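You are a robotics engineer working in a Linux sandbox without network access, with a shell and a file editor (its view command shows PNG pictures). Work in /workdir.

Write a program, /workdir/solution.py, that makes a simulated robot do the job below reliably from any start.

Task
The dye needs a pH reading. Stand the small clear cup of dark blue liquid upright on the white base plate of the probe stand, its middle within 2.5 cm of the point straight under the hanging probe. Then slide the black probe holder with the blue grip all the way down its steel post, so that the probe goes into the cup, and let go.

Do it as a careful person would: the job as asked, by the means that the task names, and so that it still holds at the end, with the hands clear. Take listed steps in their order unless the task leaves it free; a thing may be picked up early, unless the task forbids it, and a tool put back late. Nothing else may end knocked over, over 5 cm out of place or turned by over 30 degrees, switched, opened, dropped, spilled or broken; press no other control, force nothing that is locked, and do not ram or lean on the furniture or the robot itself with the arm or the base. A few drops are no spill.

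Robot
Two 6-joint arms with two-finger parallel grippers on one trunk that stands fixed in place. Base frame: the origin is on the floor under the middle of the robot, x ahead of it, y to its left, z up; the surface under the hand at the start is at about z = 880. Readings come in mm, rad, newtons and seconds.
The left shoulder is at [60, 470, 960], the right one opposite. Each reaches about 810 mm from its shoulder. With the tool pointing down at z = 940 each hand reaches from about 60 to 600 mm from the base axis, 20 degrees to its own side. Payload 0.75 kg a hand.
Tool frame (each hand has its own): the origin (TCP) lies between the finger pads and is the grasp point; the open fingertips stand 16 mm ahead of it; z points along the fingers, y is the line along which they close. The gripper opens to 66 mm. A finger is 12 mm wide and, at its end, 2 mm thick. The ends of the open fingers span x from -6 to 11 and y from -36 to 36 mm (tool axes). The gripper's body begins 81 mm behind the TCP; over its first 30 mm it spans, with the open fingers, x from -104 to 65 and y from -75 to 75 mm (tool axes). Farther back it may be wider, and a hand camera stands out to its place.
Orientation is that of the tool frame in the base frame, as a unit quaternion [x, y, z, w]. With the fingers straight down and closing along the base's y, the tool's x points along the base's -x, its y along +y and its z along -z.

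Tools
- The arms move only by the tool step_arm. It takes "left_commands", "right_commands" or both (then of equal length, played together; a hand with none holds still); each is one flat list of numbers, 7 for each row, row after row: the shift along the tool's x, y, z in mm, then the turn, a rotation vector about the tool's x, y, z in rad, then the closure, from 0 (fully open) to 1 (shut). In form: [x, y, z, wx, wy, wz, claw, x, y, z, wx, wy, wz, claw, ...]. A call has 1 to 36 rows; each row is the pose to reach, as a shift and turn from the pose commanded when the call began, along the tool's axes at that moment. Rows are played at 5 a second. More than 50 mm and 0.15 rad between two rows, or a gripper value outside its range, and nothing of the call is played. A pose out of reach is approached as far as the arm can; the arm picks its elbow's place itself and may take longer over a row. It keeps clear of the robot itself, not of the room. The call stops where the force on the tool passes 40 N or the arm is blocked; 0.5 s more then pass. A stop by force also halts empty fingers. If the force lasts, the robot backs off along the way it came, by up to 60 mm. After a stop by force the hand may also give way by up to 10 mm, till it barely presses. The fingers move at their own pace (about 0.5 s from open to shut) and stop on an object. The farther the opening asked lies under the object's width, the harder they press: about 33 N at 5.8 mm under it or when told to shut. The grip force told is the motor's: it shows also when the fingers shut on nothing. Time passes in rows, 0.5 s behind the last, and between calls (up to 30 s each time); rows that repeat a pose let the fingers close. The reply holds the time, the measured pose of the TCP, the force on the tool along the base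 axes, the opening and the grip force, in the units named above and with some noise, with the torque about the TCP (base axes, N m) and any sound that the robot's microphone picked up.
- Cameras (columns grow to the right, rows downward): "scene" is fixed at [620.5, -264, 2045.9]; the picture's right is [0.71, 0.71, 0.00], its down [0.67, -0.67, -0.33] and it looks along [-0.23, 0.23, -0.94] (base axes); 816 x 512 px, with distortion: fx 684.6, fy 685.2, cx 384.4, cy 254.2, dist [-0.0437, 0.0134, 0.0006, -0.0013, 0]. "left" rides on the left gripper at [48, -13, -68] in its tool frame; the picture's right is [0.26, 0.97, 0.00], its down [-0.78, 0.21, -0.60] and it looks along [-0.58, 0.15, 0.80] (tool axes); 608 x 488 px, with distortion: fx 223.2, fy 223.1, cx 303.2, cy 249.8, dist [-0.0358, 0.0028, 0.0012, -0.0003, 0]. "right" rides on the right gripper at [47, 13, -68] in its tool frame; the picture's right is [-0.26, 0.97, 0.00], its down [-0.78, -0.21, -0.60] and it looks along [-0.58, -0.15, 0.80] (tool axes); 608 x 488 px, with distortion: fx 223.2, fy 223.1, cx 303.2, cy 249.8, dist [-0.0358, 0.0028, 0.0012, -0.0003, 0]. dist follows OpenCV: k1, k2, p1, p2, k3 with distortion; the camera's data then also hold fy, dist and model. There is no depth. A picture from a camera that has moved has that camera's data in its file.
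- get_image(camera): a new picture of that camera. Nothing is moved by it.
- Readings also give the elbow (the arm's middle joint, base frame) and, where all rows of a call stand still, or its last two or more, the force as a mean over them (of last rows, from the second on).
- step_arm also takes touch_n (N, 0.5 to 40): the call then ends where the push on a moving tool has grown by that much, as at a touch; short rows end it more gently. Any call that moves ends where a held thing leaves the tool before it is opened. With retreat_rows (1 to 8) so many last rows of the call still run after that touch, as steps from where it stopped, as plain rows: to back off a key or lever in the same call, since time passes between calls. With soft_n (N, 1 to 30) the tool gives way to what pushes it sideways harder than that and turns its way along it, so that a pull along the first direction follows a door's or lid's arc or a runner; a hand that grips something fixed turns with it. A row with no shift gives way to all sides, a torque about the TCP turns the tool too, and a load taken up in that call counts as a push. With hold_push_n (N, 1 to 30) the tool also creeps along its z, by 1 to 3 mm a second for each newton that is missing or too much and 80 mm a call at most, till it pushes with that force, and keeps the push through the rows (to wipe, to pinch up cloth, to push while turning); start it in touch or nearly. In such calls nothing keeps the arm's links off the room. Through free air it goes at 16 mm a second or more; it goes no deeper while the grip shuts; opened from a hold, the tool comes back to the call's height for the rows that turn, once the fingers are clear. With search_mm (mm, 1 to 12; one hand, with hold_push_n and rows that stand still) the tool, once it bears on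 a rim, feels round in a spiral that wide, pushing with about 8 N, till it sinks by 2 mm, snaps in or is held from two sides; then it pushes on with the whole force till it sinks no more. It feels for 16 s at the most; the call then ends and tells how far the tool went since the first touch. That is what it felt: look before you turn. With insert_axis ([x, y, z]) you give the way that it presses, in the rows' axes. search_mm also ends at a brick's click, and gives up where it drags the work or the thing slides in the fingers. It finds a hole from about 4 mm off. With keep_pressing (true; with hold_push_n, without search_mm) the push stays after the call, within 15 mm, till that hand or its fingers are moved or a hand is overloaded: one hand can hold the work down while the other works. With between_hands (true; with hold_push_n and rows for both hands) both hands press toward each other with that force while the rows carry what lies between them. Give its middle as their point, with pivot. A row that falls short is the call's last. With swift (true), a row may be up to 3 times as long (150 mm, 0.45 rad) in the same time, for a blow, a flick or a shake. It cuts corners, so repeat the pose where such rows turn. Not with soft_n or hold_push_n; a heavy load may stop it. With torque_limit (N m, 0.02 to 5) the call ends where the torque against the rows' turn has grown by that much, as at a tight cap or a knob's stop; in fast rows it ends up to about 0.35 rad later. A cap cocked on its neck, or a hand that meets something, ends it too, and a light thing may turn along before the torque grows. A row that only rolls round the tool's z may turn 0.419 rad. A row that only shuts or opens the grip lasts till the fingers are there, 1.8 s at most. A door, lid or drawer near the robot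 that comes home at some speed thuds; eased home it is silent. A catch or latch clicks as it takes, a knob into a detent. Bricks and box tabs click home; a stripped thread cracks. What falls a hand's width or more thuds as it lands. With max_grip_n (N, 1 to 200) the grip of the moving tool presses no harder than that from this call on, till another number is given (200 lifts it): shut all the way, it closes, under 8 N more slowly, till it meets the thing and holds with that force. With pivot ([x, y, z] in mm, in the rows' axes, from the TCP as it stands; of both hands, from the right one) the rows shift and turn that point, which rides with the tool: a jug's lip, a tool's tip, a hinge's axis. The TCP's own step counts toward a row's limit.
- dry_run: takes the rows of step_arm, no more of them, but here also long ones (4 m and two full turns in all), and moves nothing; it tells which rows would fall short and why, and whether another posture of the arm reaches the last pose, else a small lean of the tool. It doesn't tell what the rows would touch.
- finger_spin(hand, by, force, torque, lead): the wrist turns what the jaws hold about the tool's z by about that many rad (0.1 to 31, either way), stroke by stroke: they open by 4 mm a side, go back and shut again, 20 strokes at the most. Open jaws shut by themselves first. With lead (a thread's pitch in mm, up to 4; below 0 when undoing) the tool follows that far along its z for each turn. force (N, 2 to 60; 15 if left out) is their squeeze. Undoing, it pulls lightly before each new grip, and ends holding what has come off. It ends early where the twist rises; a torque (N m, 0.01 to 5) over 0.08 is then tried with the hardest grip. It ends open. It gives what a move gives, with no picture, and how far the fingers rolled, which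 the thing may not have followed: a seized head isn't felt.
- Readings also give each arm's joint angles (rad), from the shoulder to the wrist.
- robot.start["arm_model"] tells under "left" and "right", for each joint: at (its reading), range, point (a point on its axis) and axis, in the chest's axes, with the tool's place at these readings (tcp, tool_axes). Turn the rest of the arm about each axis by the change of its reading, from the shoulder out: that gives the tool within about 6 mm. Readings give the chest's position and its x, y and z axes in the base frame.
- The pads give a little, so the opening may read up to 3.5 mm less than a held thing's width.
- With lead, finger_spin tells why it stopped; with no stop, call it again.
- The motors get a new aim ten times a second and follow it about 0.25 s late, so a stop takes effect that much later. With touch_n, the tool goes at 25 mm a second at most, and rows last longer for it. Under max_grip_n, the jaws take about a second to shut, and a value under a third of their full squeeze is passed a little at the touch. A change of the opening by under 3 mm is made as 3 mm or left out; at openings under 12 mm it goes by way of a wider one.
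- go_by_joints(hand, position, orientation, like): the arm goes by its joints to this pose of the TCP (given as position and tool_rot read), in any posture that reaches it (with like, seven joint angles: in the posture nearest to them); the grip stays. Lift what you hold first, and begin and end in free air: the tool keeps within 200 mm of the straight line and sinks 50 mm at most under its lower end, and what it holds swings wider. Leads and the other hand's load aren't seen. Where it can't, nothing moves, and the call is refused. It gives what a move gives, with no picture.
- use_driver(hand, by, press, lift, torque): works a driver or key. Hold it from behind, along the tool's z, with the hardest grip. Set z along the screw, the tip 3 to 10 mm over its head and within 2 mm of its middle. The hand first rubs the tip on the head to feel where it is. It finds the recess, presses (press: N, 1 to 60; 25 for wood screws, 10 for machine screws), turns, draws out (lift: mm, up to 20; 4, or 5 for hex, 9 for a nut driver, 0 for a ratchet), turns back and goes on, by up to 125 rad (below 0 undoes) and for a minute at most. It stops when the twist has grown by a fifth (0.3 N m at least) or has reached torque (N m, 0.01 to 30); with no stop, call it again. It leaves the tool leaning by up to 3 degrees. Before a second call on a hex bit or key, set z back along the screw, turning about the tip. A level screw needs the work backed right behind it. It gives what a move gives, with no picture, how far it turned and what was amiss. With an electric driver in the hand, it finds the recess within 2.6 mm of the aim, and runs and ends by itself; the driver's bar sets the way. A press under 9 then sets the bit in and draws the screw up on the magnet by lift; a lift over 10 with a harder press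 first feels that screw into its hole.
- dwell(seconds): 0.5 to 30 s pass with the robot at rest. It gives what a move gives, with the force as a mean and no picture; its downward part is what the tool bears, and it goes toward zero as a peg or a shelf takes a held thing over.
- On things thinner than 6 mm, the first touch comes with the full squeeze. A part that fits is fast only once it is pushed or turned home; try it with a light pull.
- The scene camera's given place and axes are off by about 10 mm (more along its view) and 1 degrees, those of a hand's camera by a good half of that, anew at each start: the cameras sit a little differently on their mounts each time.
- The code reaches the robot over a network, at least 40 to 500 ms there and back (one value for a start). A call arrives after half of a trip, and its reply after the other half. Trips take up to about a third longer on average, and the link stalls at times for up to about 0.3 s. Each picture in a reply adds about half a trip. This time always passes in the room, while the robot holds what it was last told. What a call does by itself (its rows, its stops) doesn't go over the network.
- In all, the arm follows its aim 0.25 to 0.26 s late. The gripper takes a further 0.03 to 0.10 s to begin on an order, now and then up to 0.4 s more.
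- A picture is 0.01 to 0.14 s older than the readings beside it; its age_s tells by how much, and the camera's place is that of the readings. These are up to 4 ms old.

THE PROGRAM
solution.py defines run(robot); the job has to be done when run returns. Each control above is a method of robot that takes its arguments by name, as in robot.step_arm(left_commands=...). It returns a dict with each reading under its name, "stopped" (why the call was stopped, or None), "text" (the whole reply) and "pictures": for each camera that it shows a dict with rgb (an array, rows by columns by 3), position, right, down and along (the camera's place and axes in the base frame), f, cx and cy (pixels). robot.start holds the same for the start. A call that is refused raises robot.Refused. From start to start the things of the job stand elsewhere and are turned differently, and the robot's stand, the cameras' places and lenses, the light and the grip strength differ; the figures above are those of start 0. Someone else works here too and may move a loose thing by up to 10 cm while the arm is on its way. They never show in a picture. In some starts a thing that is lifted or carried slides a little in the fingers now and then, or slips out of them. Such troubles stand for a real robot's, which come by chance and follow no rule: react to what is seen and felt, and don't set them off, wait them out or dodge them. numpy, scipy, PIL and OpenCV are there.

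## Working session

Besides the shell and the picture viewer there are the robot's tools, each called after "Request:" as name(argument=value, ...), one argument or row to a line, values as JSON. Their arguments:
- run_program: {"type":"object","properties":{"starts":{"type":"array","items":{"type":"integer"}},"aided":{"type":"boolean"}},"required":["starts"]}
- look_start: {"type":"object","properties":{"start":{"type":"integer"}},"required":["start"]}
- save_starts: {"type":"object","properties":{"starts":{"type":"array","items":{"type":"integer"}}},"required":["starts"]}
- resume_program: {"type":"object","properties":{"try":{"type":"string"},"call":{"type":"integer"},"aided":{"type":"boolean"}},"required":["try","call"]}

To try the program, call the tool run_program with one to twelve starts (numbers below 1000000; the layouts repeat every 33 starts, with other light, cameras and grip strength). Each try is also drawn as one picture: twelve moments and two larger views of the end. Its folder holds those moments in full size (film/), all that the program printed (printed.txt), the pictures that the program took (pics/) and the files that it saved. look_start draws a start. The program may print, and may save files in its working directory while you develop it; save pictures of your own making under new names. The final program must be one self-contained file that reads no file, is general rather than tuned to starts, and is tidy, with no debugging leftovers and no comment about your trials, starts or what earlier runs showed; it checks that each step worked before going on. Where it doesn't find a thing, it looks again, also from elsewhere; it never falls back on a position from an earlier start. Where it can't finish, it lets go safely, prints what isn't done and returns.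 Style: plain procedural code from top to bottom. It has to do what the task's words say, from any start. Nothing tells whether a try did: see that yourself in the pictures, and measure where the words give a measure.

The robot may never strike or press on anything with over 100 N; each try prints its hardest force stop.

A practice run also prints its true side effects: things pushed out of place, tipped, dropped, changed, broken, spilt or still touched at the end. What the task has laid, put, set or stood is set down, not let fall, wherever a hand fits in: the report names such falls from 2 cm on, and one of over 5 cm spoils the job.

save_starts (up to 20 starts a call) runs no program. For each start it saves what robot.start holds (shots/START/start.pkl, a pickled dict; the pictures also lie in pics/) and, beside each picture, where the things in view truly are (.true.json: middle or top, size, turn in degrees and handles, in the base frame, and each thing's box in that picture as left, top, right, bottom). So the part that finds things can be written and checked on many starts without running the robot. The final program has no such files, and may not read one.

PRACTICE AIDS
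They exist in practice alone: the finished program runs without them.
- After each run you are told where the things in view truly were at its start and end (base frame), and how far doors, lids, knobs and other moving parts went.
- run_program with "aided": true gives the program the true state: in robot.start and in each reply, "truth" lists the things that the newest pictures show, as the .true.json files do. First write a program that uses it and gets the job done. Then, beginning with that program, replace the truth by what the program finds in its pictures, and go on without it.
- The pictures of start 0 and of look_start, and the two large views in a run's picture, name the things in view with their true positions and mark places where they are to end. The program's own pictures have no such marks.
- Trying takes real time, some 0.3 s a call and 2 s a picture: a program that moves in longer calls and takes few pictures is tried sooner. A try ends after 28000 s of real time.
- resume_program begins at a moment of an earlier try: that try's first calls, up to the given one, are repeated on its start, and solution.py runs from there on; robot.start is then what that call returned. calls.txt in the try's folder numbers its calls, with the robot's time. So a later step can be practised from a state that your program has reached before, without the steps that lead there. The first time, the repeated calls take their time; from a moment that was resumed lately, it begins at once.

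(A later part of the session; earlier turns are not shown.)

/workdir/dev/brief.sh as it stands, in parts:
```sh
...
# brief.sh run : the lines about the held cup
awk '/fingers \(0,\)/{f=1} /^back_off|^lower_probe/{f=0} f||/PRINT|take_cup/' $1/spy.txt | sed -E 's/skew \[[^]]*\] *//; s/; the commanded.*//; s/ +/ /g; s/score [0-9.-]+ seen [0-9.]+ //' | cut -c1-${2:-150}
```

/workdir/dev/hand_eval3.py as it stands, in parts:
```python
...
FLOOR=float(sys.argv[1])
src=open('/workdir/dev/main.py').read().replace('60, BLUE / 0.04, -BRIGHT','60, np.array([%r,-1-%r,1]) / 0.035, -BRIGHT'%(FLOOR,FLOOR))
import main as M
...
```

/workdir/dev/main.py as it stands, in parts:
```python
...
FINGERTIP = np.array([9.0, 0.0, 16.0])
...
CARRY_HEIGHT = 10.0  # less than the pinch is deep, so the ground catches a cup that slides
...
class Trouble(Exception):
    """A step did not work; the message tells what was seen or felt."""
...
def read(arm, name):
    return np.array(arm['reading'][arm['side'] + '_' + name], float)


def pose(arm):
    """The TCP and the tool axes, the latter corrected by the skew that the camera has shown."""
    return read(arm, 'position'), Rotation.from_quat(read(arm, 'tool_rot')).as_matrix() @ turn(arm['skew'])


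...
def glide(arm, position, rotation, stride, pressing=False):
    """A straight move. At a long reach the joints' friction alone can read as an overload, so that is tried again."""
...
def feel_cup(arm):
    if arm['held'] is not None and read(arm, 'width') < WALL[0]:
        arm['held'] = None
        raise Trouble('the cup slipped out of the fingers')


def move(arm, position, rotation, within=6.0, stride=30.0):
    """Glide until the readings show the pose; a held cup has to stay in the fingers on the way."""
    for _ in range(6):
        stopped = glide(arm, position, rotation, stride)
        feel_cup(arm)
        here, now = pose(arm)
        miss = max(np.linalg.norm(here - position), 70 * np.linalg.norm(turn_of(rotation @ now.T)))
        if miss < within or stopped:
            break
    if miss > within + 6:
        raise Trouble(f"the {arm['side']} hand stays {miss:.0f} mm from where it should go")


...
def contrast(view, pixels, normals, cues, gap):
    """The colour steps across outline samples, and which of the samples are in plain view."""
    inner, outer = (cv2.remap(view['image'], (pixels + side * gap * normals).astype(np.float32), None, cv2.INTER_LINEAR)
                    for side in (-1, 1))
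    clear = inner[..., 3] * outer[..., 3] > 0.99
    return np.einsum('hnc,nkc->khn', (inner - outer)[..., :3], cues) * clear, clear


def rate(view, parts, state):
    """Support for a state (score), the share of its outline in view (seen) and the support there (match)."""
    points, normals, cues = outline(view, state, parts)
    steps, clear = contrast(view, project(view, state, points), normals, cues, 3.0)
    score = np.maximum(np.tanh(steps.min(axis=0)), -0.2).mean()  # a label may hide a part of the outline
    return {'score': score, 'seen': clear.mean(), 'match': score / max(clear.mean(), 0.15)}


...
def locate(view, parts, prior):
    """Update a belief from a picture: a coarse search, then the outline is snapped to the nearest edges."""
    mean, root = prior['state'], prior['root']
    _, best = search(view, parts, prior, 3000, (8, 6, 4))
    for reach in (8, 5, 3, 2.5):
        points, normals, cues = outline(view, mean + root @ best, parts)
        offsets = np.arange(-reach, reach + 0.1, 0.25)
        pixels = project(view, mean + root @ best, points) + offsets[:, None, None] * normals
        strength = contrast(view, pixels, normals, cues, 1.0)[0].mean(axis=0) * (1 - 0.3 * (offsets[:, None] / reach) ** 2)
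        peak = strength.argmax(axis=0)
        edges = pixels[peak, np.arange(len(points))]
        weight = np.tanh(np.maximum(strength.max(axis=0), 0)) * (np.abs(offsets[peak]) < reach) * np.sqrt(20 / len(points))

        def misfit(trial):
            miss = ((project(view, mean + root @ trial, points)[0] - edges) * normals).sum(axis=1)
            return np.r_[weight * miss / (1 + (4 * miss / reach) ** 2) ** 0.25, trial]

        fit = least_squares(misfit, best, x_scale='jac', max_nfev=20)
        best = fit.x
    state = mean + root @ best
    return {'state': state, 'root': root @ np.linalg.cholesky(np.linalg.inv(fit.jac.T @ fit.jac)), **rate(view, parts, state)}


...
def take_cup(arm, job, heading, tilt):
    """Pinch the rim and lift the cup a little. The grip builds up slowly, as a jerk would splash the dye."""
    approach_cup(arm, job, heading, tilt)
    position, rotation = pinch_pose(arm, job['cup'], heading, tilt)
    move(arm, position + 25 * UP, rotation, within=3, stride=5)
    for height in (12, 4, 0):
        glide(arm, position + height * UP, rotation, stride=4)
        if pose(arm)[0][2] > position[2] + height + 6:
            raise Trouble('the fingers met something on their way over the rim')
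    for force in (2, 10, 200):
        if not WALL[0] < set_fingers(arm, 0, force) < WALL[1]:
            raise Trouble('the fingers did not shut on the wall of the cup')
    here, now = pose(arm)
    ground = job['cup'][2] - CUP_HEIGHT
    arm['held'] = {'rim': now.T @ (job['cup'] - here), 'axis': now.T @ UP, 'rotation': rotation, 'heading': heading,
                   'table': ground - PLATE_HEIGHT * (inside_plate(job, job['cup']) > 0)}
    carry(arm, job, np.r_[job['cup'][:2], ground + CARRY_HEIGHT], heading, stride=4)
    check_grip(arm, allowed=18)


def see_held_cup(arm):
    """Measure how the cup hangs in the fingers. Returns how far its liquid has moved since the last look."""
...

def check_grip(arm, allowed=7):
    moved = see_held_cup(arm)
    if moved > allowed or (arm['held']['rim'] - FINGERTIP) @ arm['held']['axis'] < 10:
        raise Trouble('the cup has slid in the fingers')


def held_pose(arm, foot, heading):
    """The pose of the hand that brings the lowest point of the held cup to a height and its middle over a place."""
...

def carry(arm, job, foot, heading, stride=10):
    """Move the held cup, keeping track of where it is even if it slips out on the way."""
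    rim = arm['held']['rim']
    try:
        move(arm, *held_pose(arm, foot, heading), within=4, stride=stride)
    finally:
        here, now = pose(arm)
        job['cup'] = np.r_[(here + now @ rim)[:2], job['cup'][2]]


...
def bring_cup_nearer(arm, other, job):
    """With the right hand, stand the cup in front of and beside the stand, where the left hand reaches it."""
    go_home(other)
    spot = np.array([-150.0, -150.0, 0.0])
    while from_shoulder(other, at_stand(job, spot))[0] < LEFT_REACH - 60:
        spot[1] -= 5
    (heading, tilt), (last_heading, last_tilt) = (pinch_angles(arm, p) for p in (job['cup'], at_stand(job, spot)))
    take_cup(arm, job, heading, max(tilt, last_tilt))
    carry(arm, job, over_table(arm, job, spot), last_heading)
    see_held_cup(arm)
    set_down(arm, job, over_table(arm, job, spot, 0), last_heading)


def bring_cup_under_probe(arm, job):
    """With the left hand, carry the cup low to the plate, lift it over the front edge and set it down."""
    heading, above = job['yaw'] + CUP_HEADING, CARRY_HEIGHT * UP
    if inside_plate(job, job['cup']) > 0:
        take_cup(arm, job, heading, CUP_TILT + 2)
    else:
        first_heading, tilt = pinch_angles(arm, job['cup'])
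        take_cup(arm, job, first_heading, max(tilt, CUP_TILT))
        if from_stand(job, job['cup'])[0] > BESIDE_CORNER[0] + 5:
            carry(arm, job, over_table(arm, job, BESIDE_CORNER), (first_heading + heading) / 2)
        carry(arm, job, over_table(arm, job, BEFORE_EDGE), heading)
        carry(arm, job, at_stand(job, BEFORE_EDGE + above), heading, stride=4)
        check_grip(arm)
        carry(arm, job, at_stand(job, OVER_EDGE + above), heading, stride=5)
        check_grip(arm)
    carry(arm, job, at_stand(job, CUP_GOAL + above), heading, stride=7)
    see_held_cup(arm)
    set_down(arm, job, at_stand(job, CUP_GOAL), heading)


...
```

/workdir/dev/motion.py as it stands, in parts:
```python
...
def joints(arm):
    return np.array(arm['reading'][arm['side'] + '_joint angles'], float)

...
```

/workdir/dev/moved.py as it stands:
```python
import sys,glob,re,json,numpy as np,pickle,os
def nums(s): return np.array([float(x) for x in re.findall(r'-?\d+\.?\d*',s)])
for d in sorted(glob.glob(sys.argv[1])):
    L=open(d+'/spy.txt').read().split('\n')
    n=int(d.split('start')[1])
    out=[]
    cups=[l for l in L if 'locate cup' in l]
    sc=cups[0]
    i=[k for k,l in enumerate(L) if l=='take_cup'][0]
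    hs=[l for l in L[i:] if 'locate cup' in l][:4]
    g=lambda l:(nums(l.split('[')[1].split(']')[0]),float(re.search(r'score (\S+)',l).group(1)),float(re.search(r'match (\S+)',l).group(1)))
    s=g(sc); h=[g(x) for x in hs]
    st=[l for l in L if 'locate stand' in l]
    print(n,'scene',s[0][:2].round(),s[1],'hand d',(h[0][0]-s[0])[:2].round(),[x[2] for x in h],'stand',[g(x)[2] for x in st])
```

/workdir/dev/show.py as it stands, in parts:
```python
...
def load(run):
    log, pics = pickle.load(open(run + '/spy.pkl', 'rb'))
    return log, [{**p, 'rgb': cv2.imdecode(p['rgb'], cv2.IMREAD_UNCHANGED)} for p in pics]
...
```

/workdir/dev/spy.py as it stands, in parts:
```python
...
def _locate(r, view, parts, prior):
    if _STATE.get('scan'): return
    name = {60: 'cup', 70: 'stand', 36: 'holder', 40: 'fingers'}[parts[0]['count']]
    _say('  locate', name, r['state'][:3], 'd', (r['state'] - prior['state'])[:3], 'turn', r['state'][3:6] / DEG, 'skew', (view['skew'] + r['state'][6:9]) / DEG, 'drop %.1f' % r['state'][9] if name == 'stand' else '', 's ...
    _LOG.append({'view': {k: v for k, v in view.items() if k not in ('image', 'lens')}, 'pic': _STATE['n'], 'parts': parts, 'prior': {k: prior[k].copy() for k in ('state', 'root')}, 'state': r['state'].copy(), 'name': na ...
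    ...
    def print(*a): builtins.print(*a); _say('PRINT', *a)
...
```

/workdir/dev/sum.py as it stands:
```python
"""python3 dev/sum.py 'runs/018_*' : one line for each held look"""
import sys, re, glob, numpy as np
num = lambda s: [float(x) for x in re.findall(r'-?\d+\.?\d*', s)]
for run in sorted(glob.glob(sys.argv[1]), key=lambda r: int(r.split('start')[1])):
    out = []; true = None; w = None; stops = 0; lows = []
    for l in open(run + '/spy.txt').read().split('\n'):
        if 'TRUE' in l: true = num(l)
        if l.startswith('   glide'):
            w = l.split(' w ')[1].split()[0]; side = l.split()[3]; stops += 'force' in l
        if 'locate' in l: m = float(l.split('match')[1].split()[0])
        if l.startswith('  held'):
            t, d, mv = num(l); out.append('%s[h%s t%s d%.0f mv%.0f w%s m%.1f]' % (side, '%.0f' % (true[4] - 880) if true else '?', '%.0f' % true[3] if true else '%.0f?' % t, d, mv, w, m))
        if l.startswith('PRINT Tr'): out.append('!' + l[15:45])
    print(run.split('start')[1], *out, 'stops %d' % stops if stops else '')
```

```bash
cd /workdir && python3 dev/sum.py 'runs/025_*'; python3 dev/sum.py 'runs/026_*'; python3 dev/sum.py 'runs/027_*'; for r in 026_start22 025_start1; do echo == $r; grep -B22 -m1 "has slid" runs/$r/spy.txt | sed -E 's/skew \[[^]]*\] *//; s/ +/ /g; s/score [0-9.-]+ seen [0-9.]+ //' | cut -c1-140; done
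```

```text
1 !the cup is not where it was se l[h8 t2 d18 mv2 w5.7 m0.6] l[h11 t1 d6 mv12 w2.2 m0.5] !the cup has slid in the finger l[h7 t1 d18 mv3 w5.5 m0.7] l[h22 t2 d17 mv1 w5.5 m0.7] l[h21 t1 d18 mv0 w5.5 m0.7] l[h12 t4 d16 mv7 w4.4 m0.7] 
4 !the cup is not where it was se r[h9 t1 d25 mv2 w3.4 m0.7] r[h11 t1 d24 mv1 w3.4 m0.7] l[h0 t0 d6 mv15 w2.3 m0.7] !the cup has slid in the finger l[h5 t7 d19 mv9 w5.5 m0.7] !the cup slipped out of the fin l[h11 t0 d20 mv1 w6.3 m0.6] l[h20 t1 d20 mv0 w6.3 m0.6] l[h18 t2 d18 mv4 w6.1 m0.7] l[h21 t2 d18 mv0 w5.9 m0.6] stops 1
22 !the cup is not where it was se !the cup is not where it was se !the cup is nowhere to be seen. !the cup is nowhere to be seen. !the cup is nowhere to be seen. !the cup is nowhere to be seen. !the cup is nowhere to be seen. !the cup is nowhere to be seen. !the cup is nowhere to be seen. !the cup is nowhere to be seen. !the cup is nowhere to be seen. !the cup is nowhere to be seen. 
11 r[h9 t2 d24 mv2 w4.0 m0.7] r[h0 t2 d15 mv9 w3.4 m0.7] l[h12 t0 d20 mv1 w5.9 m0.7] l[h19 t5 d18 mv7 w4.9 m0.7] !the cup has slid in the finger l[h6 t4 d17 mv8 w6.1 m0.7] l[h20 t5 d16 mv2 w6.1 m0.7] l[h13 t7 d8 mv9 w2.3 m0.6] !the cup has slid in the finger l[h10 t1 d19 mv2 w6.7 m0.7] l[h22 t1 d19 mv0 w6.7 m0.7] l[h21 t0 d19 mv0 w6.7 m0.7] l[h21 t0 d19 mv0 w6.7 m0.6] 
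22 !the cup is not where it was se l[h9 t0 d20 mv1 w7.1 m0.7] l[h3 t0 d10 mv16 w4.0 m0.8] !the cup has slid in the finger l[h10 t1 d20 mv1 w6.2 m0.6] l[h20 t2 d19 mv4 w5.3 m0.8] l[h23 t2 d19 mv0 w5.3 m0.8] l[h24 t3 d19 mv0 w5.3 m0.7] 
1 !the cup is not where it was se l[h8 t1 d16 mv3 w5.3 m0.5] l[h21 t1 d16 mv0 w5.3 m0.5] l[h25 t0 d16 mv0 w5.3 m0.5] l[h22 t1 d16 mv1 w5.3 m0.4] 
9 !the cup is not where it was se l[h7 t4 d21 mv3 w6.4 m0.8] l[h22 t4 d21 mv0 w6.4 m0.8] l[h21 t5 d21 mv0 w6.4 m0.8] l[h19 t4 d21 mv1 w6.4 m0.7] 
18 !the cup is not where it was se l[h10 t1 d20 mv2 w5.2 m0.7] l[h19 t2 d20 mv0 w5.2 m0.7] l[h18 t2 d20 mv0 w5.2 m0.7] l[h19 t2 d19 mv0 w5.2 m0.6] 
23 !the cup is not where it was se r[h11 t2 d17 mv4 w3.3 m0.8] r[h12 t2 d17 mv0 w3.3 m0.8] l[h11 t2 d21 mv1 w5.9 m0.7] l[h20 t0 d21 mv1 w5.9 m0.6] l[h19 t1 d21 mv0 w5.9 m0.7] l[h21 t1 d21 mv0 w5.9 m0.6] 
27 !the cup is not where it was se r[h11 t0 d27 mv2 w4.3 m0.7] r[h0 t0 d16 mv12 w3.6 m0.8] l[h10 t0 d19 mv1 w6.2 m0.8] l[h18 t2 d19 mv4 w6.0 m0.8] l[h22 t2 d19 mv0 w6.0 m0.8] l[h14 t9 d15 mv12 w4.8 m0.7] 
== 026_start22
 locate cup [526.6 -23. 973.3] d [-0.6 1.1 -0.1] turn [0.6 0.3 0. ] match 0.71 #15
 locate cup [526.2 -23. 973.2] d [-1. 1. -0.2] turn [0.6 0. 0. ] match 0.70 #16
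 held tilt 0.6 depth 20.2 moved 1.3
 glide t 84.4 l [493.7 7.2 975.3] err [-1.5 -2.2 3.9] 0.9 F [ 15. -19. -0.] w 4.0 
 glide t 85.2 l [495.8 9.3 975.4] err [ 0.6 -0.1 4. ] 0.3 F [-14. 16. 1.] w 4.0 
 glide t 86.1 l [495.5 9.1 975.3] err [ 0.3 -0.3 3.9] 0.6 F [ 5. -7. 12.] w 4.0 
 glide t 88.0 l [500.5 63.5 977.7] err [-0.6 -1.4 6.3] 0.7 F [ 10. -14. 4.] w 4.0 
 glide t 88.8 l [500.9 64. 977.7] err [-0.2 -0.9 6.3] 0.6 F [-4. -1. 15.] w 4.0 
 glide t 89.7 l [501.3 63.8 977.6] err [ 0.2 -1.1 6.2] 0.9 F [ 0. -8. 22.] w 4.0 
 glide t 90.5 l [501.3 64. 977.7] err [ 0.2 -0.9 6.3] 1.0 F [-6. 2. 20.] w 4.0 
 glide t 91.3 l [501.7 63.6 977.7] err [ 0.6 -1.3 6.3] 0.5 F [-14. 13. 17.] w 4.0 
 glide t 92.2 l [502.3 62.9 977.5] err [ 1.2 -2. 6.1] 1.2 F [ 4. -14. 33.] w 4.0 
 glide t 93.5 l [501.1 67.9 977.2] err [ 0. 3. -8.8] 1.4 F [-3. 1. 5.] w 4.0 
 glide t 94.7 l [500.5 70.1 977.5] err [-0.6 5.2 -8.5] 2.0 F [-2. 4. 4.] w 4.0 
 glide t 96.0 l [500. 64.3 979.4] err [-1.1 -0.6 -6.6] 0.5 F [-3. 5. 1.] w 4.0 
 glide t 97.0 l [500.4 64.3 979.2] err [-0.7 -0.6 -6.8] 0.8 F [-11. 12. -0.] w 4.0 
 glide t 98.0 l [500.8 66. 979.3] err [-0.3 1.1 -6.7] 0.8 F [-7. 6. -1.] w 4.0 
 glide t 99.1 l [501.1 64.5 980.3] err [ 0. -0.4 -5.7] 0.4 F [-1. -6. -5.] w 4.0 
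 TRUE cup [513.0, 104.0, 926.0] tilt 0 [883.0, 969.0]
 locate cup [511. 95.4 972.7] d [ 7.7 0.3 -11.1] turn [-1.1 -2.5 0. ] match 0.73 #17
 locate cup [511.9 95.9 972.4] d [ 8.6 0.9 -11.4] turn [-1.6 -2. 0. ] match 0.77 #18
 held tilt 2.7 depth 10.0 moved 15.7
PRINT Trouble: the cup has slid in the fingers.
== 025_start1
 TRUE cup [408.0, 133.0, 923.0] tilt 0 [880.0, 965.0]
 locate cup [387.1 119.4 968.5] d [0.8 0.7 0.4] turn [0. 0. 0.] match 0.49 #20
 glide t 85.8 l [371.9 91.9 992.6] err [ 0.7 1.6 -0.8] 0.3 F [-2. -2. 4.] w 31.9 
 glide t 87.3 l [372. 92. 980.6] err [0.8 1.7 0.2] 0.4 F [-1. -1. 6.] w 31.9 
 glide t 88.6 l [370.8 90.4 972.9] err [-0.4 0.1 0.5] 0.5 F [-1. -1. 6.] w 31.9 
 glide t 89.6 l [371.8 91.4 969. ] err [0.6 1.1 0.6] 0.2 F [ 0. -0. 5.] w 31.9 
 fingers (0, 2) 6.6 3.9 [372.3 91.9 967. ] 
 fingers (0, 10) 6.4 9.4 [372.2 91.9 967. ] 
 fingers (0, 200) 5.7 33.4 [372.3 92. 967. ] 
 glide t 96.9 l [372. 91.5 975.5] err [-0. -1.2 -1.9] 0.5 F [ 2. -1. -10.] w 5.7 
 TRUE cup [406.0, 134.0, 932.0] tilt 2 [888.0, 976.0]
 locate cup [387.3 119.3 976.4] d [ 0.3 0.4 -1.2] turn [0.5 1.1 0. ] match 0.60 #21
 locate cup [387.4 119.3 976.4] d [ 0.4 0.4 -1.1] turn [0.6 1.2 0. ] match 0.60 #22
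 held tilt 1.2 depth 17.5 moved 1.9
 glide t 100.8 l [435.1 55.3 981.1] err [-3.8 -1.7 2.3] 0.8 F [-7. 13. -1.] w 7.9 
 glide t 101.7 l [440.1 57.3 980.6] err [1.2 0.3 1.8] 0.3 F [-9. 13. -1.] w 2.2 
 glide t 103.2 l [440.8 57.1 987.3] err [ 1.9 0.1 -5.7] 0.9 F [ 1. -1. -11.] w 2.2 
 glide t 104.3 l [437.5 56.8 992.6] err [-1.4 -0.2 -0.4] 0.1 F [ 11. -19. -3.] w 2.2 
 TRUE cup [459.0, 105.0, 934.0] tilt 1 [891.0, 977.0]
 locate cup [443.6 88.1 981.3] d [ 1.8 -0.2 -11.6] turn [-0.3 2.8 0. ] match 0.48 #23
 locate cup [445.3 88.2 981.2] d [ 3.5 -0.1 -11.7] turn [-0.4 3.8 0. ] match 0.48 #24
 held tilt 2.8 depth 6.2 moved 11.6
PRINT Trouble: the cup has slid in the fingers.
```

```bash
cd /workdir && cp dev/main.py dev/main_v4.py && python3 - <<'E'
s=open('dev/main.py').read()
def rep(a,b):
    global s
    assert s.count(a)==1,a
    s=s.replace(a,b)
rep('''    """Glide until the readings show the pose; a held cup has to stay in the fingers on the way."""
    for _ in range(6):
        stopped = glide(arm, position, rotation, stride)
        feel_cup(arm)
        here, now = pose(arm)
''','''    """Glide until the readings show the pose. A held cup has to stay in the fingers, and is not pressed down."""
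    for _ in range(6):
        stopped = glide(arm, position, rotation, stride)
        feel_cup(arm)
        here, now = pose(arm)
        if arm['held'] is not None:
            position = np.r_[position[:2], max(position[2], here[2])]
''')
rep('''    carry(arm, job, np.r_[job['cup'][:2], ground + CARRY_HEIGHT], heading, stride=4)
    check_grip(arm, allowed=18)
''','''    carry(arm, job, np.r_[job['cup'][:2], ground + CARRY_HEIGHT], heading, stride=4, play=18)
''')
rep('''def check_grip(arm, allowed=7):
    moved = see_held_cup(arm)
    if moved > allowed or (arm['held']['rim'] - FINGERTIP) @ arm['held']['axis'] < 10:
        raise Trouble('the cup has slid in the fingers')


''','')
rep('''def carry(arm, job, foot, heading, stride=10):
    """Move the held cup, keeping track of where it is even if it slips out on the way."""
    rim = arm['held']['rim']
    try:
        move(arm, *held_pose(arm, foot, heading), within=4, stride=stride)
    finally:
        here, now = pose(arm)
        job['cup'] = np.r_[(here + now @ rim)[:2], job['cup'][2]]
''','''def carry(arm, job, foot, heading, stride=10, play=7):
    """Move the held cup and check the grip, keeping track of where the cup is even if it slips out on the way."""
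    held = arm['held']
    try:
        move(arm, *held_pose(arm, foot, heading), within=4, stride=stride)
        if see_held_cup(arm) > play or (held['rim'] - FINGERTIP) @ held['axis'] < 10:
            raise Trouble('the cup has slid in the fingers')
    finally:
        here, now = pose(arm)
        job['cup'] = np.r_[(here + now @ held['rim'])[:2], job['cup'][2]]
''')
rep('''last_heading)
    see_held_cup(arm)
''','''last_heading)
''')
rep('''stride=4)
        check_grip(arm)
''','''stride=4)
''')
rep('''stride=5)
        check_grip(arm)
''','''stride=5)
''')
rep('''stride=7)
    see_held_cup(arm)
''','''stride=7)
''')
open('dev/main.py','w').write(s)
E
grep -n "check_grip\|see_held_cup" dev/main.py; cat > dev/zerr.py <<'E'
import glob,pickle,numpy as np,sys
E=[]
for d in sum((glob.glob('runs/%s_*'%a) for a in sys.argv[1:]),[]):
    J=pickle.load(open(d+'/joints.pkl','rb'))[0]; prev=None
    for j in J:
        if j['held'] and not j['pressing'] and j['stride']>3 and (prev is None or np.linalg.norm(prev-j['target'][0])>8):
            E.append((j['end'][0][2]-j['target'][0][2],d[5:],j['stride']))
        prev=j['target'][0]
e=np.array([x[0] for x in E]); print(len(e),np.percentile(e,[0,1,5,25,50,75,95,99,100]).round(1)); print(sorted([(round(a,1),b,c) for a,b,c in E])[-12:])
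E
python3 dev/zerr.py 018 019 020 025 026 027
```

```text
546:def see_held_cup(arm):
576:        if see_held_cup(arm) > play or (held['rim'] - FINGERTIP) @ held['axis'] < 10:
242 [-10.9  -7.1  -3.8  -1.6  -0.4   0.7   2.5   4.6   6.3]
[(np.float64(2.9), '019_start45', 10), (np.float64(3.4), '027_start27', 10), (np.float64(3.5), '019_start45', 10), (np.float64(3.7), '019_start49', 5), (np.float64(3.8), '019_start49', 10), (np.float64(3.9), '026_start22', 10), (np.float64(4.1), '018_start28', 5), (np.float64(4.1), '018_start5', 4), (np.float64(4.5), '025_start4', 4), (np.float64(4.6), '018_start28', 10), (np.float64(4.7), '020_start60', 10), (np.float64(6.3), '026_start22', 10)]
```

```bash
cd /workdir && cat dev/main.py dev/spy.py > solution.py; python3 -c "import solution"
```

```text
(no output)
```

Request:
run_program(
  starts=[5,10,28,45,49,51,60,47],
  aided=true,
)

```text
start 5: the program ran to its end; ended at 186 s after 116 calls; force stops 0; side effects: none; picture: runs/028_start5/film.png
truly, at the start (base frame, mm): sample cup middle [568.0, -91.0, 923.0], turned 52.0 degrees; pH meter stand top [616.0, 220.0, 892.0], turned -90.0 degrees; pH electrode arm middle [664.0, 215.0, 1174.0], slid to 0.0 (shut 0.0, open 122.0); buffer cup middle [510.0, 420.0, 923.0], turned -90.0 degrees; flower food jug middle [546.0, -220.0, 950.0], turned -90.0 degrees; buffer bottle middle [516.0, 760.0, 964.0], turned -90.0 degrees; pH meter calibrate button middle [692.0, 529.0, 959.0], slid to -0.0 (shut 0.0, open 4.0)
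truly, at the end (base frame, mm): sample cup middle [619.0, 219.0, 935.0], turned 94.0 degrees; pH meter stand top [616.0, 220.0, 892.0], turned -90.0 degrees; pH electrode arm middle [664.0, 215.0, 1052.0], slid to 122.0 (shut 0.0, open 122.0); buffer cup middle [510.0, 420.0, 923.0], turned -90.0 degrees; flower food jug middle [546.0, -220.0, 950.0], turned -90.0 degrees
truly, parts that move: pH electrode arm slides from 0 (shut) to 122 (open) mm: 0 at the start, 0 to 122 on the way, 122 at the end; pH meter calibrate button slides from 0 (shut) to 4 (open) mm: -0 at the start, -0 to -0 on the way, -0 at the end; pH meter power switch turns from 0 (shut) to 90 (open) degrees: 0 at the start, 0 to 0 on the way, 0 at the end
Trouble: the cup has slid in the fingers.
Done: the cup stands under the probe and the holder is all the way down.

start 10: the program ran to its end; ended at 268 s after 191 calls; force stops 0; side effects: none; picture: runs/028_start10/film.png
truly, at the start (base frame, mm): sample cup middle [595.0, -72.0, 923.0], turned 63.0 degrees; pH meter stand top [566.0, 120.0, 892.0], turned -90.0 degrees; pH electrode arm middle [614.0, 115.0, 1174.0], slid to 0.0 (shut 0.0, open 122.0); buffer bottle cap middle [466.0, 660.0, 1043.0], turned -90.0 degrees; buffer bottle middle [466.0, 660.0, 964.0], turned -90.0 degrees; flower food jug middle [496.0, -320.0, 950.0], turned -90.0 degrees; buffer cup middle [416.0, 242.0, 923.0], turned -90.0 degrees; pH meter power switch middle [642.0, 501.0, 963.0], turned to 0.0 degrees (shut 0.0, open 90.0); pH meter calibrate button middle [642.0, 429.0, 959.0], slid to -0.0 (shut 0.0, open 4.0)
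truly, at the end (base frame, mm): sample cup middle [566.0, 112.0, 935.0], turned 142.0 degrees; pH meter stand top [566.0, 120.0, 892.0], turned -90.0 degrees; pH electrode arm middle [614.0, 115.0, 1052.0], slid to 122.0 (shut 0.0, open 122.0); buffer cup middle [416.0, 242.0, 923.0], turned -90.0 degrees; flower food jug middle [496.0, -320.0, 950.0], turned -90.0 degrees
truly, parts that move: pH electrode arm slides from 0 (shut) to 122 (open) mm: 0 at the start, 0 to 122 on the way, 122 at the end; pH meter power switch turns from 0 (shut) to 90 (open) degrees: 0 at the start, 0 to 0 on the way, 0 at the end; pH meter calibrate button slides from 0 (shut) to 4 (open) mm: -0 at the start, -0 to -0 on the way, -0 at the end
Trouble: the cup has slid in the fingers.
Trouble: the cup has slid in the fingers.
Trouble: the cup has slid in the fingers.
Done: the cup stands under the probe and the holder is all the way down.

start 28: the program ran to its end; ended at 277 s after 161 calls; force stops 0; side effects: none; picture: runs/028_start28/film.png
truly, at the start (base frame, mm): sample cup middle [376.0, -196.0, 923.0], turned 116.0 degrees; pH meter stand top [566.0, 170.0, 892.0], turned -90.0 degrees; pH electrode arm middle [614.0, 165.0, 1174.0], slid to 0.0 (shut 0.0, open 122.0); buffer bottle cap middle [466.0, 710.0, 1043.0], turned -90.0 degrees; flower food jug middle [496.0, -270.0, 950.0], turned -90.0 degrees; buffer bottle middle [466.0, 710.0, 964.0], turned -90.0 degrees; buffer cup middle [416.0, 198.0, 923.0], turned -90.0 degrees; pH meter calibrate button middle [642.0, 479.0, 959.0], slid to -0.0 (shut 0.0, open 4.0); pH meter power switch middle [642.0, 551.0, 963.0], turned to 0.0 degrees (shut 0.0, open 90.0)
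truly, at the end (base frame, mm): sample cup middle [568.0, 172.0, 935.0], turned -171.0 degrees; pH meter stand top [566.0, 170.0, 892.0], turned -90.0 degrees; pH electrode arm middle [614.0, 165.0, 1052.0], slid to 122.0 (shut 0.0, open 122.0); buffer cup middle [416.0, 198.0, 923.0], turned -90.0 degrees; flower food jug middle [496.0, -270.0, 950.0], turned -90.0 degrees
truly, parts that move: pH electrode arm slides from 0 (shut) to 122 (open) mm: 0 at the start, 0 to 122 on the way, 122 at the end; pH meter calibrate button slides from 0 (shut) to 4 (open) mm: -0 at the start, -0 to -0 on the way, -0 at the end; pH meter power switch turns from 0 (shut) to 90 (open) degrees: 0 at the start, 0 to 0 on the way, 0 at the end
Trouble: the cup has slid in the fingers.
Trouble: the cup has slid in the fingers.
Done: the cup stands under the probe and the holder is all the way down.

start 45: the program ran to its end; ended at 214 s after 116 calls; force stops 0; side effects: none; picture: runs/028_start45/film.png
truly, at the start (base frame, mm): sample cup middle [516.0, -3.0, 923.0], turned -51.0 degrees; pH meter stand top [566.0, 220.0, 892.0], turned -90.0 degrees; pH electrode arm middle [614.0, 215.0, 1174.0], slid to 0.0 (shut 0.0, open 122.0); buffer cup middle [462.0, 420.0, 923.0], turned -90.0 degrees; buffer bottle cap middle [466.0, 760.0, 1043.0], turned -90.0 degrees; flower food jug middle [496.0, -220.0, 950.0], turned -90.0 degrees; buffer bottle middle [466.0, 760.0, 964.0], turned -90.0 degrees; pH meter calibrate button middle [642.0, 529.0, 959.0], slid to -0.0 (shut 0.0, open 4.0); pH meter power switch middle [642.0, 601.0, 963.0], turned to 0.0 degrees (shut 0.0, open 90.0)
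truly, at the end (base frame, mm): sample cup middle [564.0, 216.0, 935.0], turned -37.0 degrees; pH electrode arm middle [614.0, 215.0, 1052.0], slid to 122.0 (shut 0.0, open 122.0); buffer cup middle [462.0, 420.0, 923.0], turned -90.0 degrees; flower food jug middle [496.0, -220.0, 950.0], turned -90.0 degrees
truly, parts that move: pH electrode arm slides from 0 (shut) to 122 (open) mm: 0 at the start, 0 to 122 on the way, 122 at the end; pH meter calibrate button slides from 0 (shut) to 4 (open) mm: -0 at the start, -0 to -0 on the way, -0 at the end; pH meter power switch turns from 0 (shut) to 90 (open) degrees: 0 at the start, 0 to 0 on the way, 0 at the end
Trouble: the cup has slid in the fingers.
Done: the cup stands under the probe and the holder is all the way down.

start 49: the program ran to its end; ended at 178 s after 113 calls; force stops 0; side effects: none; picture: runs/028_start49/film.png
truly, at the start (base frame, mm): sample cup middle [398.0, -62.0, 923.0], turned -4.0 degrees; pH meter stand top [566.0, 120.0, 892.0], turned -90.0 degrees; pH electrode arm middle [614.0, 115.0, 1174.0], slid to 0.0 (shut 0.0, open 122.0); flower food jug middle [496.0, -320.0, 950.0], turned -90.0 degrees; buffer bottle middle [466.0, 660.0, 964.0], turned -90.0 degrees; buffer cup middle [416.0, 275.0, 923.0], turned -90.0 degrees; pH meter power switch middle [642.0, 501.0, 963.0], turned to 0.0 degrees (shut 0.0, open 90.0); pH meter calibrate button middle [642.0, 429.0, 959.0], slid to -0.0 (shut 0.0, open 4.0)
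truly, at the end (base frame, mm): sample cup middle [569.0, 120.0, 935.0], turned 10.0 degrees; pH meter stand top [566.0, 120.0, 892.0], turned -90.0 degrees; pH electrode arm middle [614.0, 115.0, 1052.0], slid to 122.0 (shut 0.0, open 122.0); buffer cup middle [416.0, 275.0, 923.0], turned -90.0 degrees; flower food jug middle [496.0, -320.0, 950.0], turned -90.0 degrees
truly, parts that move: pH electrode arm slides from 0 (shut) to 122 (open) mm: 0 at the start, 0 to 122 on the way, 122 at the end; pH meter power switch turns from 0 (shut) to 90 (open) degrees: 0 at the start, 0 to 0 on the way, 0 at the end; pH meter calibrate button slides from 0 (shut) to 4 (open) mm: -0 at the start, -0 to -0 on the way, -0 at the end
Trouble: the cup has slid in the fingers.
Done: the cup stands under the probe and the holder is all the way down.

start 51: the program ran to its end; ended at 134 s after 80 calls; force stops 0; side effects: none; picture: runs/028_start51/film.png
truly, at the start (base frame, mm): sample cup middle [436.0, 131.0, 923.0], turned -130.0 degrees; pH meter stand top [566.0, 170.0, 892.0], turned -90.0 degrees; pH electrode arm middle [614.0, 165.0, 1174.0], slid to 0.0 (shut 0.0, open 122.0); buffer cup middle [355.0, 370.0, 923.0], turned -90.0 degrees; buffer bottle cap middle [466.0, 710.0, 1043.0], turned -90.0 degrees; flower food jug middle [496.0, -270.0, 950.0], turned -90.0 degrees; buffer bottle middle [466.0, 710.0, 964.0], turned -90.0 degrees; pH meter calibrate button middle [642.0, 479.0, 959.0], slid to -0.0 (shut 0.0, open 4.0); pH meter power switch middle [642.0, 551.0, 963.0], turned to 0.0 degrees (shut 0.0, open 90.0)
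truly, at the end (base frame, mm): sample cup middle [566.0, 167.0, 935.0], turned -119.0 degrees; pH meter stand top [566.0, 170.0, 892.0], turned -90.0 degrees; pH electrode arm middle [614.0, 165.0, 1052.0], slid to 122.0 (shut 0.0, open 122.0); buffer cup middle [355.0, 370.0, 923.0], turned -90.0 degrees; flower food jug middle [496.0, -270.0, 950.0], turned -90.0 degrees
truly, parts that move: pH electrode arm slides from 0 (shut) to 122 (open) mm: 0 at the start, 0 to 122 on the way, 122 at the end; pH meter calibrate button slides from 0 (shut) to 4 (open) mm: -0 at the start, -0 to -0 on the way, -0 at the end; pH meter power switch turns from 0 (shut) to 90 (open) degrees: 0 at the start, 0 to 0 on the way, 0 at the end
Done: the cup stands under the probe and the holder is all the way down.

start 60: the program ran to its end; ended at 194 s after 113 calls; force stops 0; side effects: none; picture: runs/028_start60/film.png
truly, at the start (base frame, mm): sample cup middle [475.0, -167.0, 923.0], turned 37.0 degrees; pH meter stand top [566.0, 120.0, 892.0], turned -90.0 degrees; pH electrode arm middle [614.0, 115.0, 1174.0], slid to 0.0 (shut 0.0, open 122.0); buffer bottle middle [466.0, 660.0, 964.0], turned -90.0 degrees; flower food jug middle [496.0, -320.0, 950.0], turned -90.0 degrees; buffer cup middle [416.0, 229.0, 923.0], turned -90.0 degrees; pH meter power switch middle [642.0, 501.0, 963.0], turned to 0.0 degrees (shut 0.0, open 90.0); pH meter calibrate button middle [642.0, 429.0, 959.0], slid to -0.0 (shut 0.0, open 4.0)
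truly, at the end (base frame, mm): sample cup middle [567.0, 122.0, 935.0], turned 85.0 degrees; pH meter stand top [566.0, 120.0, 892.0], turned -90.0 degrees; pH electrode arm middle [614.0, 115.0, 1052.0], slid to 122.0 (shut 0.0, open 122.0); buffer cup middle [416.0, 229.0, 923.0], turned -90.0 degrees; flower food jug middle [496.0, -320.0, 950.0], turned -90.0 degrees
truly, parts that move: pH electrode arm slides from 0 (shut) to 122 (open) mm: 0 at the start, 0 to 122 on the way, 122 at the end; pH meter power switch turns from 0 (shut) to 90 (open) degrees: 0 at the start, 0 to 0 on the way, 0 at the end; pH meter calibrate button slides from 0 (shut) to 4 (open) mm: -0 at the start, -0 to -0 on the way, -0 at the end
Done: the cup stands under the probe and the holder is all the way down.

start 47: the program ran to its end; ended at 148 s after 80 calls; force stops 0; side effects: none; picture: runs/028_start47/film.png
truly, at the start (base frame, mm): sample cup middle [444.0, -82.0, 923.0], turned -100.0 degrees; pH meter stand top [566.0, 220.0, 892.0], turned -90.0 degrees; pH electrode arm middle [614.0, 215.0, 1174.0], slid to 0.0 (shut 0.0, open 122.0); buffer cup middle [416.0, 354.0, 923.0], turned -90.0 degrees; buffer bottle cap middle [466.0, 760.0, 1043.0], turned -90.0 degrees; flower food jug middle [496.0, -220.0, 950.0], turned -90.0 degrees; buffer bottle middle [466.0, 760.0, 964.0], turned -90.0 degrees; pH meter calibrate button middle [642.0, 529.0, 959.0], slid to -0.0 (shut 0.0, open 4.0); pH meter power switch middle [642.0, 601.0, 963.0], turned to 0.0 degrees (shut 0.0, open 90.0)
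truly, at the end (base frame, mm): sample cup middle [566.0, 223.0, 935.0], turned -74.0 degrees; pH meter stand top [566.0, 220.0, 892.0], turned -90.0 degrees; pH electrode arm middle [614.0, 215.0, 1052.0], slid to 122.0 (shut 0.0, open 122.0); buffer cup middle [416.0, 354.0, 923.0], turned -90.0 degrees; flower food jug middle [496.0, -220.0, 950.0], turned -90.0 degrees
truly, parts that move: pH electrode arm slides from 0 (shut) to 122 (open) mm: 0 at the start, 0 to 122 on the way, 122 at the end; pH meter calibrate button slides from 0 (shut) to 4 (open) mm: -0 at the start, -0 to -0 on the way, -0 at the end; pH meter power switch turns from 0 (shut) to 90 (open) degrees: 0 at the start, 0 to 0 on the way, 0 at the end
Done: the cup stands under the probe and the holder is all the way down.
```

```bash
cd /workdir && python3 dev/sum.py 'runs/028_*'; python3 dev/moved.py 'runs/028_*'; grep -h "TRUE cup" runs/028_*/spy.txt | awk '{print $7}' | sort -n | uniq -c | tail -8; awk 'length>120' dev/main.py | cut -c1-140; python3 -m pyflakes dev/main.py 2>&1 | head
```

```text
5 r[h15 t1 d26 mv1 w5.3 m0.8] r[h2 t7 d24 mv8 w4.3 m0.7] !the cup has slid in the finger l[h11 t1 d20 mv1 w5.9 m0.8] l[h8 t2 d20 mv1 w5.9 m0.8] l[h22 t2 d20 mv0 w5.9 m0.8] l[h19 t2 d20 mv0 w5.9 m0.8] l[h19 t2 d20 mv0 w5.9 m0.6] 
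10 r[h0 t3 d4 mv23 w2.6 m0.7] !the cup has slid in the finger r[h9 t1 d18 mv1 w6.4 m0.8] r[h0 t1 d4 mv19 w2.2 m0.8] !the cup has slid in the finger l[h11 t1 d20 mv1 w6.1 m0.8] l[h0 t0 d5 mv16 w2.2 m0.8] !the cup has slid in the finger l[h6 t3 d20 mv3 w7.0 m0.8] l[h11 t3 d20 mv0 w6.9 m0.7] l[h19 t3 d20 mv0 w6.9 m0.7] l[h22 t3 d20 mv1 w6.8 m0.7] l[h21 t3 d20 mv0 w6.8 m0.7] 
28 r[h11 t1 d26 mv4 w4.2 m0.7] r[h0 t2 d15 mv12 w3.5 m0.8] !the cup has slid in the finger l[h10 t1 d20 mv1 w6.3 m0.8] l[h4 t2 d20 mv0 w6.3 m0.8] l[h24 t1 d20 mv0 w6.3 m0.8] l[h19 t4 d18 mv7 w5.2 m0.8] !the cup has slid in the finger l[h11 t1 d20 mv2 w7.3 m0.8] l[h6 t1 d21 mv1 w7.3 m0.8] l[h27 t1 d21 mv0 w7.3 m0.8] l[h24 t1 d21 mv0 w7.3 m0.8] l[h23 t1 d21 mv0 w7.3 m0.7] 
45 l[h12 t1 d20 mv3 w6.9 m0.5] l[h0 t0 d6 mv18 w2.4 m0.6] !the cup has slid in the finger l[h8 t6 d19 mv5 w5.6 m0.6] l[h8 t6 d19 mv0 w5.3 m0.6] l[h7 t7 d19 mv0 w5.3 m0.7] l[h23 t6 d19 mv0 w5.2 m0.7] l[h20 t6 d20 mv0 w5.2 m0.7] l[h22 t6 d19 mv0 w5.2 m0.6] 
47 l[h12 t4 d20 mv3 w6.5 m0.5] l[h12 t5 d20 mv0 w6.5 m0.5] l[h23 t4 d21 mv1 w6.5 m0.5] l[h23 t4 d21 mv0 w6.5 m0.5] l[h22 t4 d21 mv0 w6.5 m0.4] 
49 l[h-1 t3 d6 mv21 w7.5 m0.5] !the cup has slid in the finger l[h7 t1 d18 mv3 w5.4 m0.7] l[h7 t1 d19 mv0 w5.4 m0.6] l[h22 t1 d19 mv1 w5.4 m0.6] l[h23 t1 d19 mv0 w5.4 m0.7] l[h22 t1 d18 mv0 w5.4 m0.6] 
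51 l[h10 t3 d20 mv3 w5.5 m0.7] l[h8 t2 d20 mv0 w5.3 m0.7] l[h20 t3 d18 mv5 w5.1 m0.7] l[h21 t4 d17 mv1 w4.6 m0.7] l[h25 t4 d18 mv1 w4.6 m0.6] 
60 r[h10 t0 d26 mv3 w4.3 m0.7] r[h10 t1 d25 mv1 w4.3 m0.7] l[h10 t1 d21 mv3 w6.7 m0.8] l[h6 t2 d21 mv1 w6.7 m0.8] l[h22 t2 d21 mv0 w6.7 m0.8] l[h23 t2 d21 mv0 w6.7 m0.8] l[h19 t1 d21 mv0 w6.7 m0.7] 
10 scene [591. -83.] 0.87 hand d [8. 3.] [0.84, 0.8, 0.79, 0.8] stand [0.96, 0.89, 0.89, 0.87, 0.93, 0.87, 0.92]
28 scene [ 391. -203.] 0.81 hand d [-9. 26.] [0.81, 0.72, 0.78, 0.76] stand [0.95, 0.91, 0.86, 0.88, 0.93, 0.88, 0.93]
45 scene [531. -13.] 0.72 hand d [-18.   8.] [0.74, 0.7, 0.71, 0.56] stand [0.94, 0.89, 0.9, 0.89, 0.93, 0.87, 0.91]
47 scene [429. -68.] 0.86 hand d [  9. -21.] [0.76, 0.76, 0.74, 0.51] stand [0.93, 0.91, 0.89, 0.91, 0.87, 0.91]
49 scene [393. -57.] 0.88 hand d [ 2. -6.] [0.9, 0.87, 0.87, 0.83] stand [0.9, 0.91, 0.91, 0.9, 0.91, 0.89, 0.9]
5 scene [553. -86.] 1.0 hand d [10.  4.] [0.81, 0.8, 0.83, 0.74] stand [0.92, 0.91, 0.85, 0.93, 0.89, 0.92]
51 scene [428. 121.] 0.81 hand d [12. 14.] [0.74, 0.72, 0.74, 0.58] stand [0.88, 0.89, 0.9, 0.91, 0.89, 0.92]
60 scene [ 475. -143.] 1.0 hand d [-6. -8.] [0.82, 0.77, 0.8, 0.73] stand [0.9, 0.91, 0.86, 0.93, 0.86, 0.92]
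    131 0
     22 1
     10 2
      9 3
      7 4
      1 5
      5 6
      2 7
        strength = contrast(view, pixels, normals, cues, 1.0)[0].mean(axis=0) * (1 - 0.3 * (offsets[:, None] / reach) ** 2)
        weight = np.tanh(np.maximum(strength.max(axis=0), 0)) * (np.abs(offsets[peak]) < reach) * np.sqrt(20 / len(points))
    return {'state': state, 'root': root @ np.linalg.cholesky(np.linalg.inv(fit.jac.T @ fit.jac)), **rate(view, parts, state)}
python3.13: No module named pyflakes
```

```bash
cd /workdir && python3 - <<'E'
s=open('dev/main.py').read()
def rep(a,b):
    global s
    assert s.count(a)==1,a
    s=s.replace(a,b)
rep("""        strength = contrast(view, pixels, normals, cues, 1.0)[0].mean(axis=0) * (1 - 0.3 * (offsets[:, None] / reach) ** 2)
""","""        nearness = 1 - 0.3 * (offsets[:, None] / reach) ** 2
        strength = contrast(view, pixels, normals, cues, 1.0)[0].mean(axis=0) * nearness
""")
rep("""        weight = np.tanh(np.maximum(strength.max(axis=0), 0)) * (np.abs(offsets[peak]) < reach) * np.sqrt(20 / len(points))
""","""        within_reach = np.abs(offsets[peak]) < reach
        weight = np.tanh(np.maximum(strength.max(axis=0), 0)) * within_reach * np.sqrt(20 / len(points))
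""")
rep("""    state = mean + root @ best
    return {'state': state, 'root': root @ np.linalg.cholesky(np.linalg.inv(fit.jac.T @ fit.jac)), **rate(view, parts, state)}
""","""    state, narrowed = mean + root @ best, root @ np.linalg.cholesky(np.linalg.inv(fit.jac.T @ fit.jac))
    return {'state': state, 'root': narrowed, **rate(view, parts, state)}
""")
rep("""    \"\"\"Support for a state (score), the share of its outline in view (seen) and the support there (match).\"\"\"""","""    \"\"\"Support for a state along its whole outline (score) and along the part of it that is in view (match).\"\"\"""")
rep("""    return {'score': score, 'seen': clear.mean(), 'match': score / max(clear.mean(), 0.15)}""","""    return {'score': score, 'match': score / max(clear.mean(), 0.15)}""")
open('dev/main.py','w').write(s)
s=open('dev/spy.py').read()
s=s.replace("r['seen']","r['score'] / (r['match'] or 1)")
open('dev/spy.py','w').write(s)
E
awk 'length>120' dev/main.py; python3 - <<'E'
import ast,re
src=open('/workdir/dev/main.py').read(); t=ast.parse(src)
names=[n.name for n in t.body if isinstance(n,(ast.FunctionDef,ast.ClassDef))]+[x.id for n in t.body if isinstance(n,ast.Assign) for x in ast.walk(n.targets[0]) if isinstance(x,ast.Name)]
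print([n for n in names if len(re.findall(r'\b'+n+r'\b',src))<2])
for f in t.body:
    if isinstance(f,ast.FunctionDef):
        st={x.id for x in ast.walk(f) if isinstance(x,ast.Name) and isinstance(x.ctx,ast.Store)}|{a.arg for a in f.args.args}
        ld={x.id for x in ast.walk(f) if isinstance(x,ast.Name) and isinstance(x.ctx,ast.Load)}
        if st-ld-{'_'}: print(f.name,st-ld)
E
cp dev/main.py solution.py; cp dev/main.py dev/main_v5.py; grep -n "open(\|truth\|pickle\|seen'" solution.py
```

```text
[]
430:        raise Trouble(f'the {name} is nowhere to be seen')
514:                raise Trouble('the cup is not where it was seen')
```

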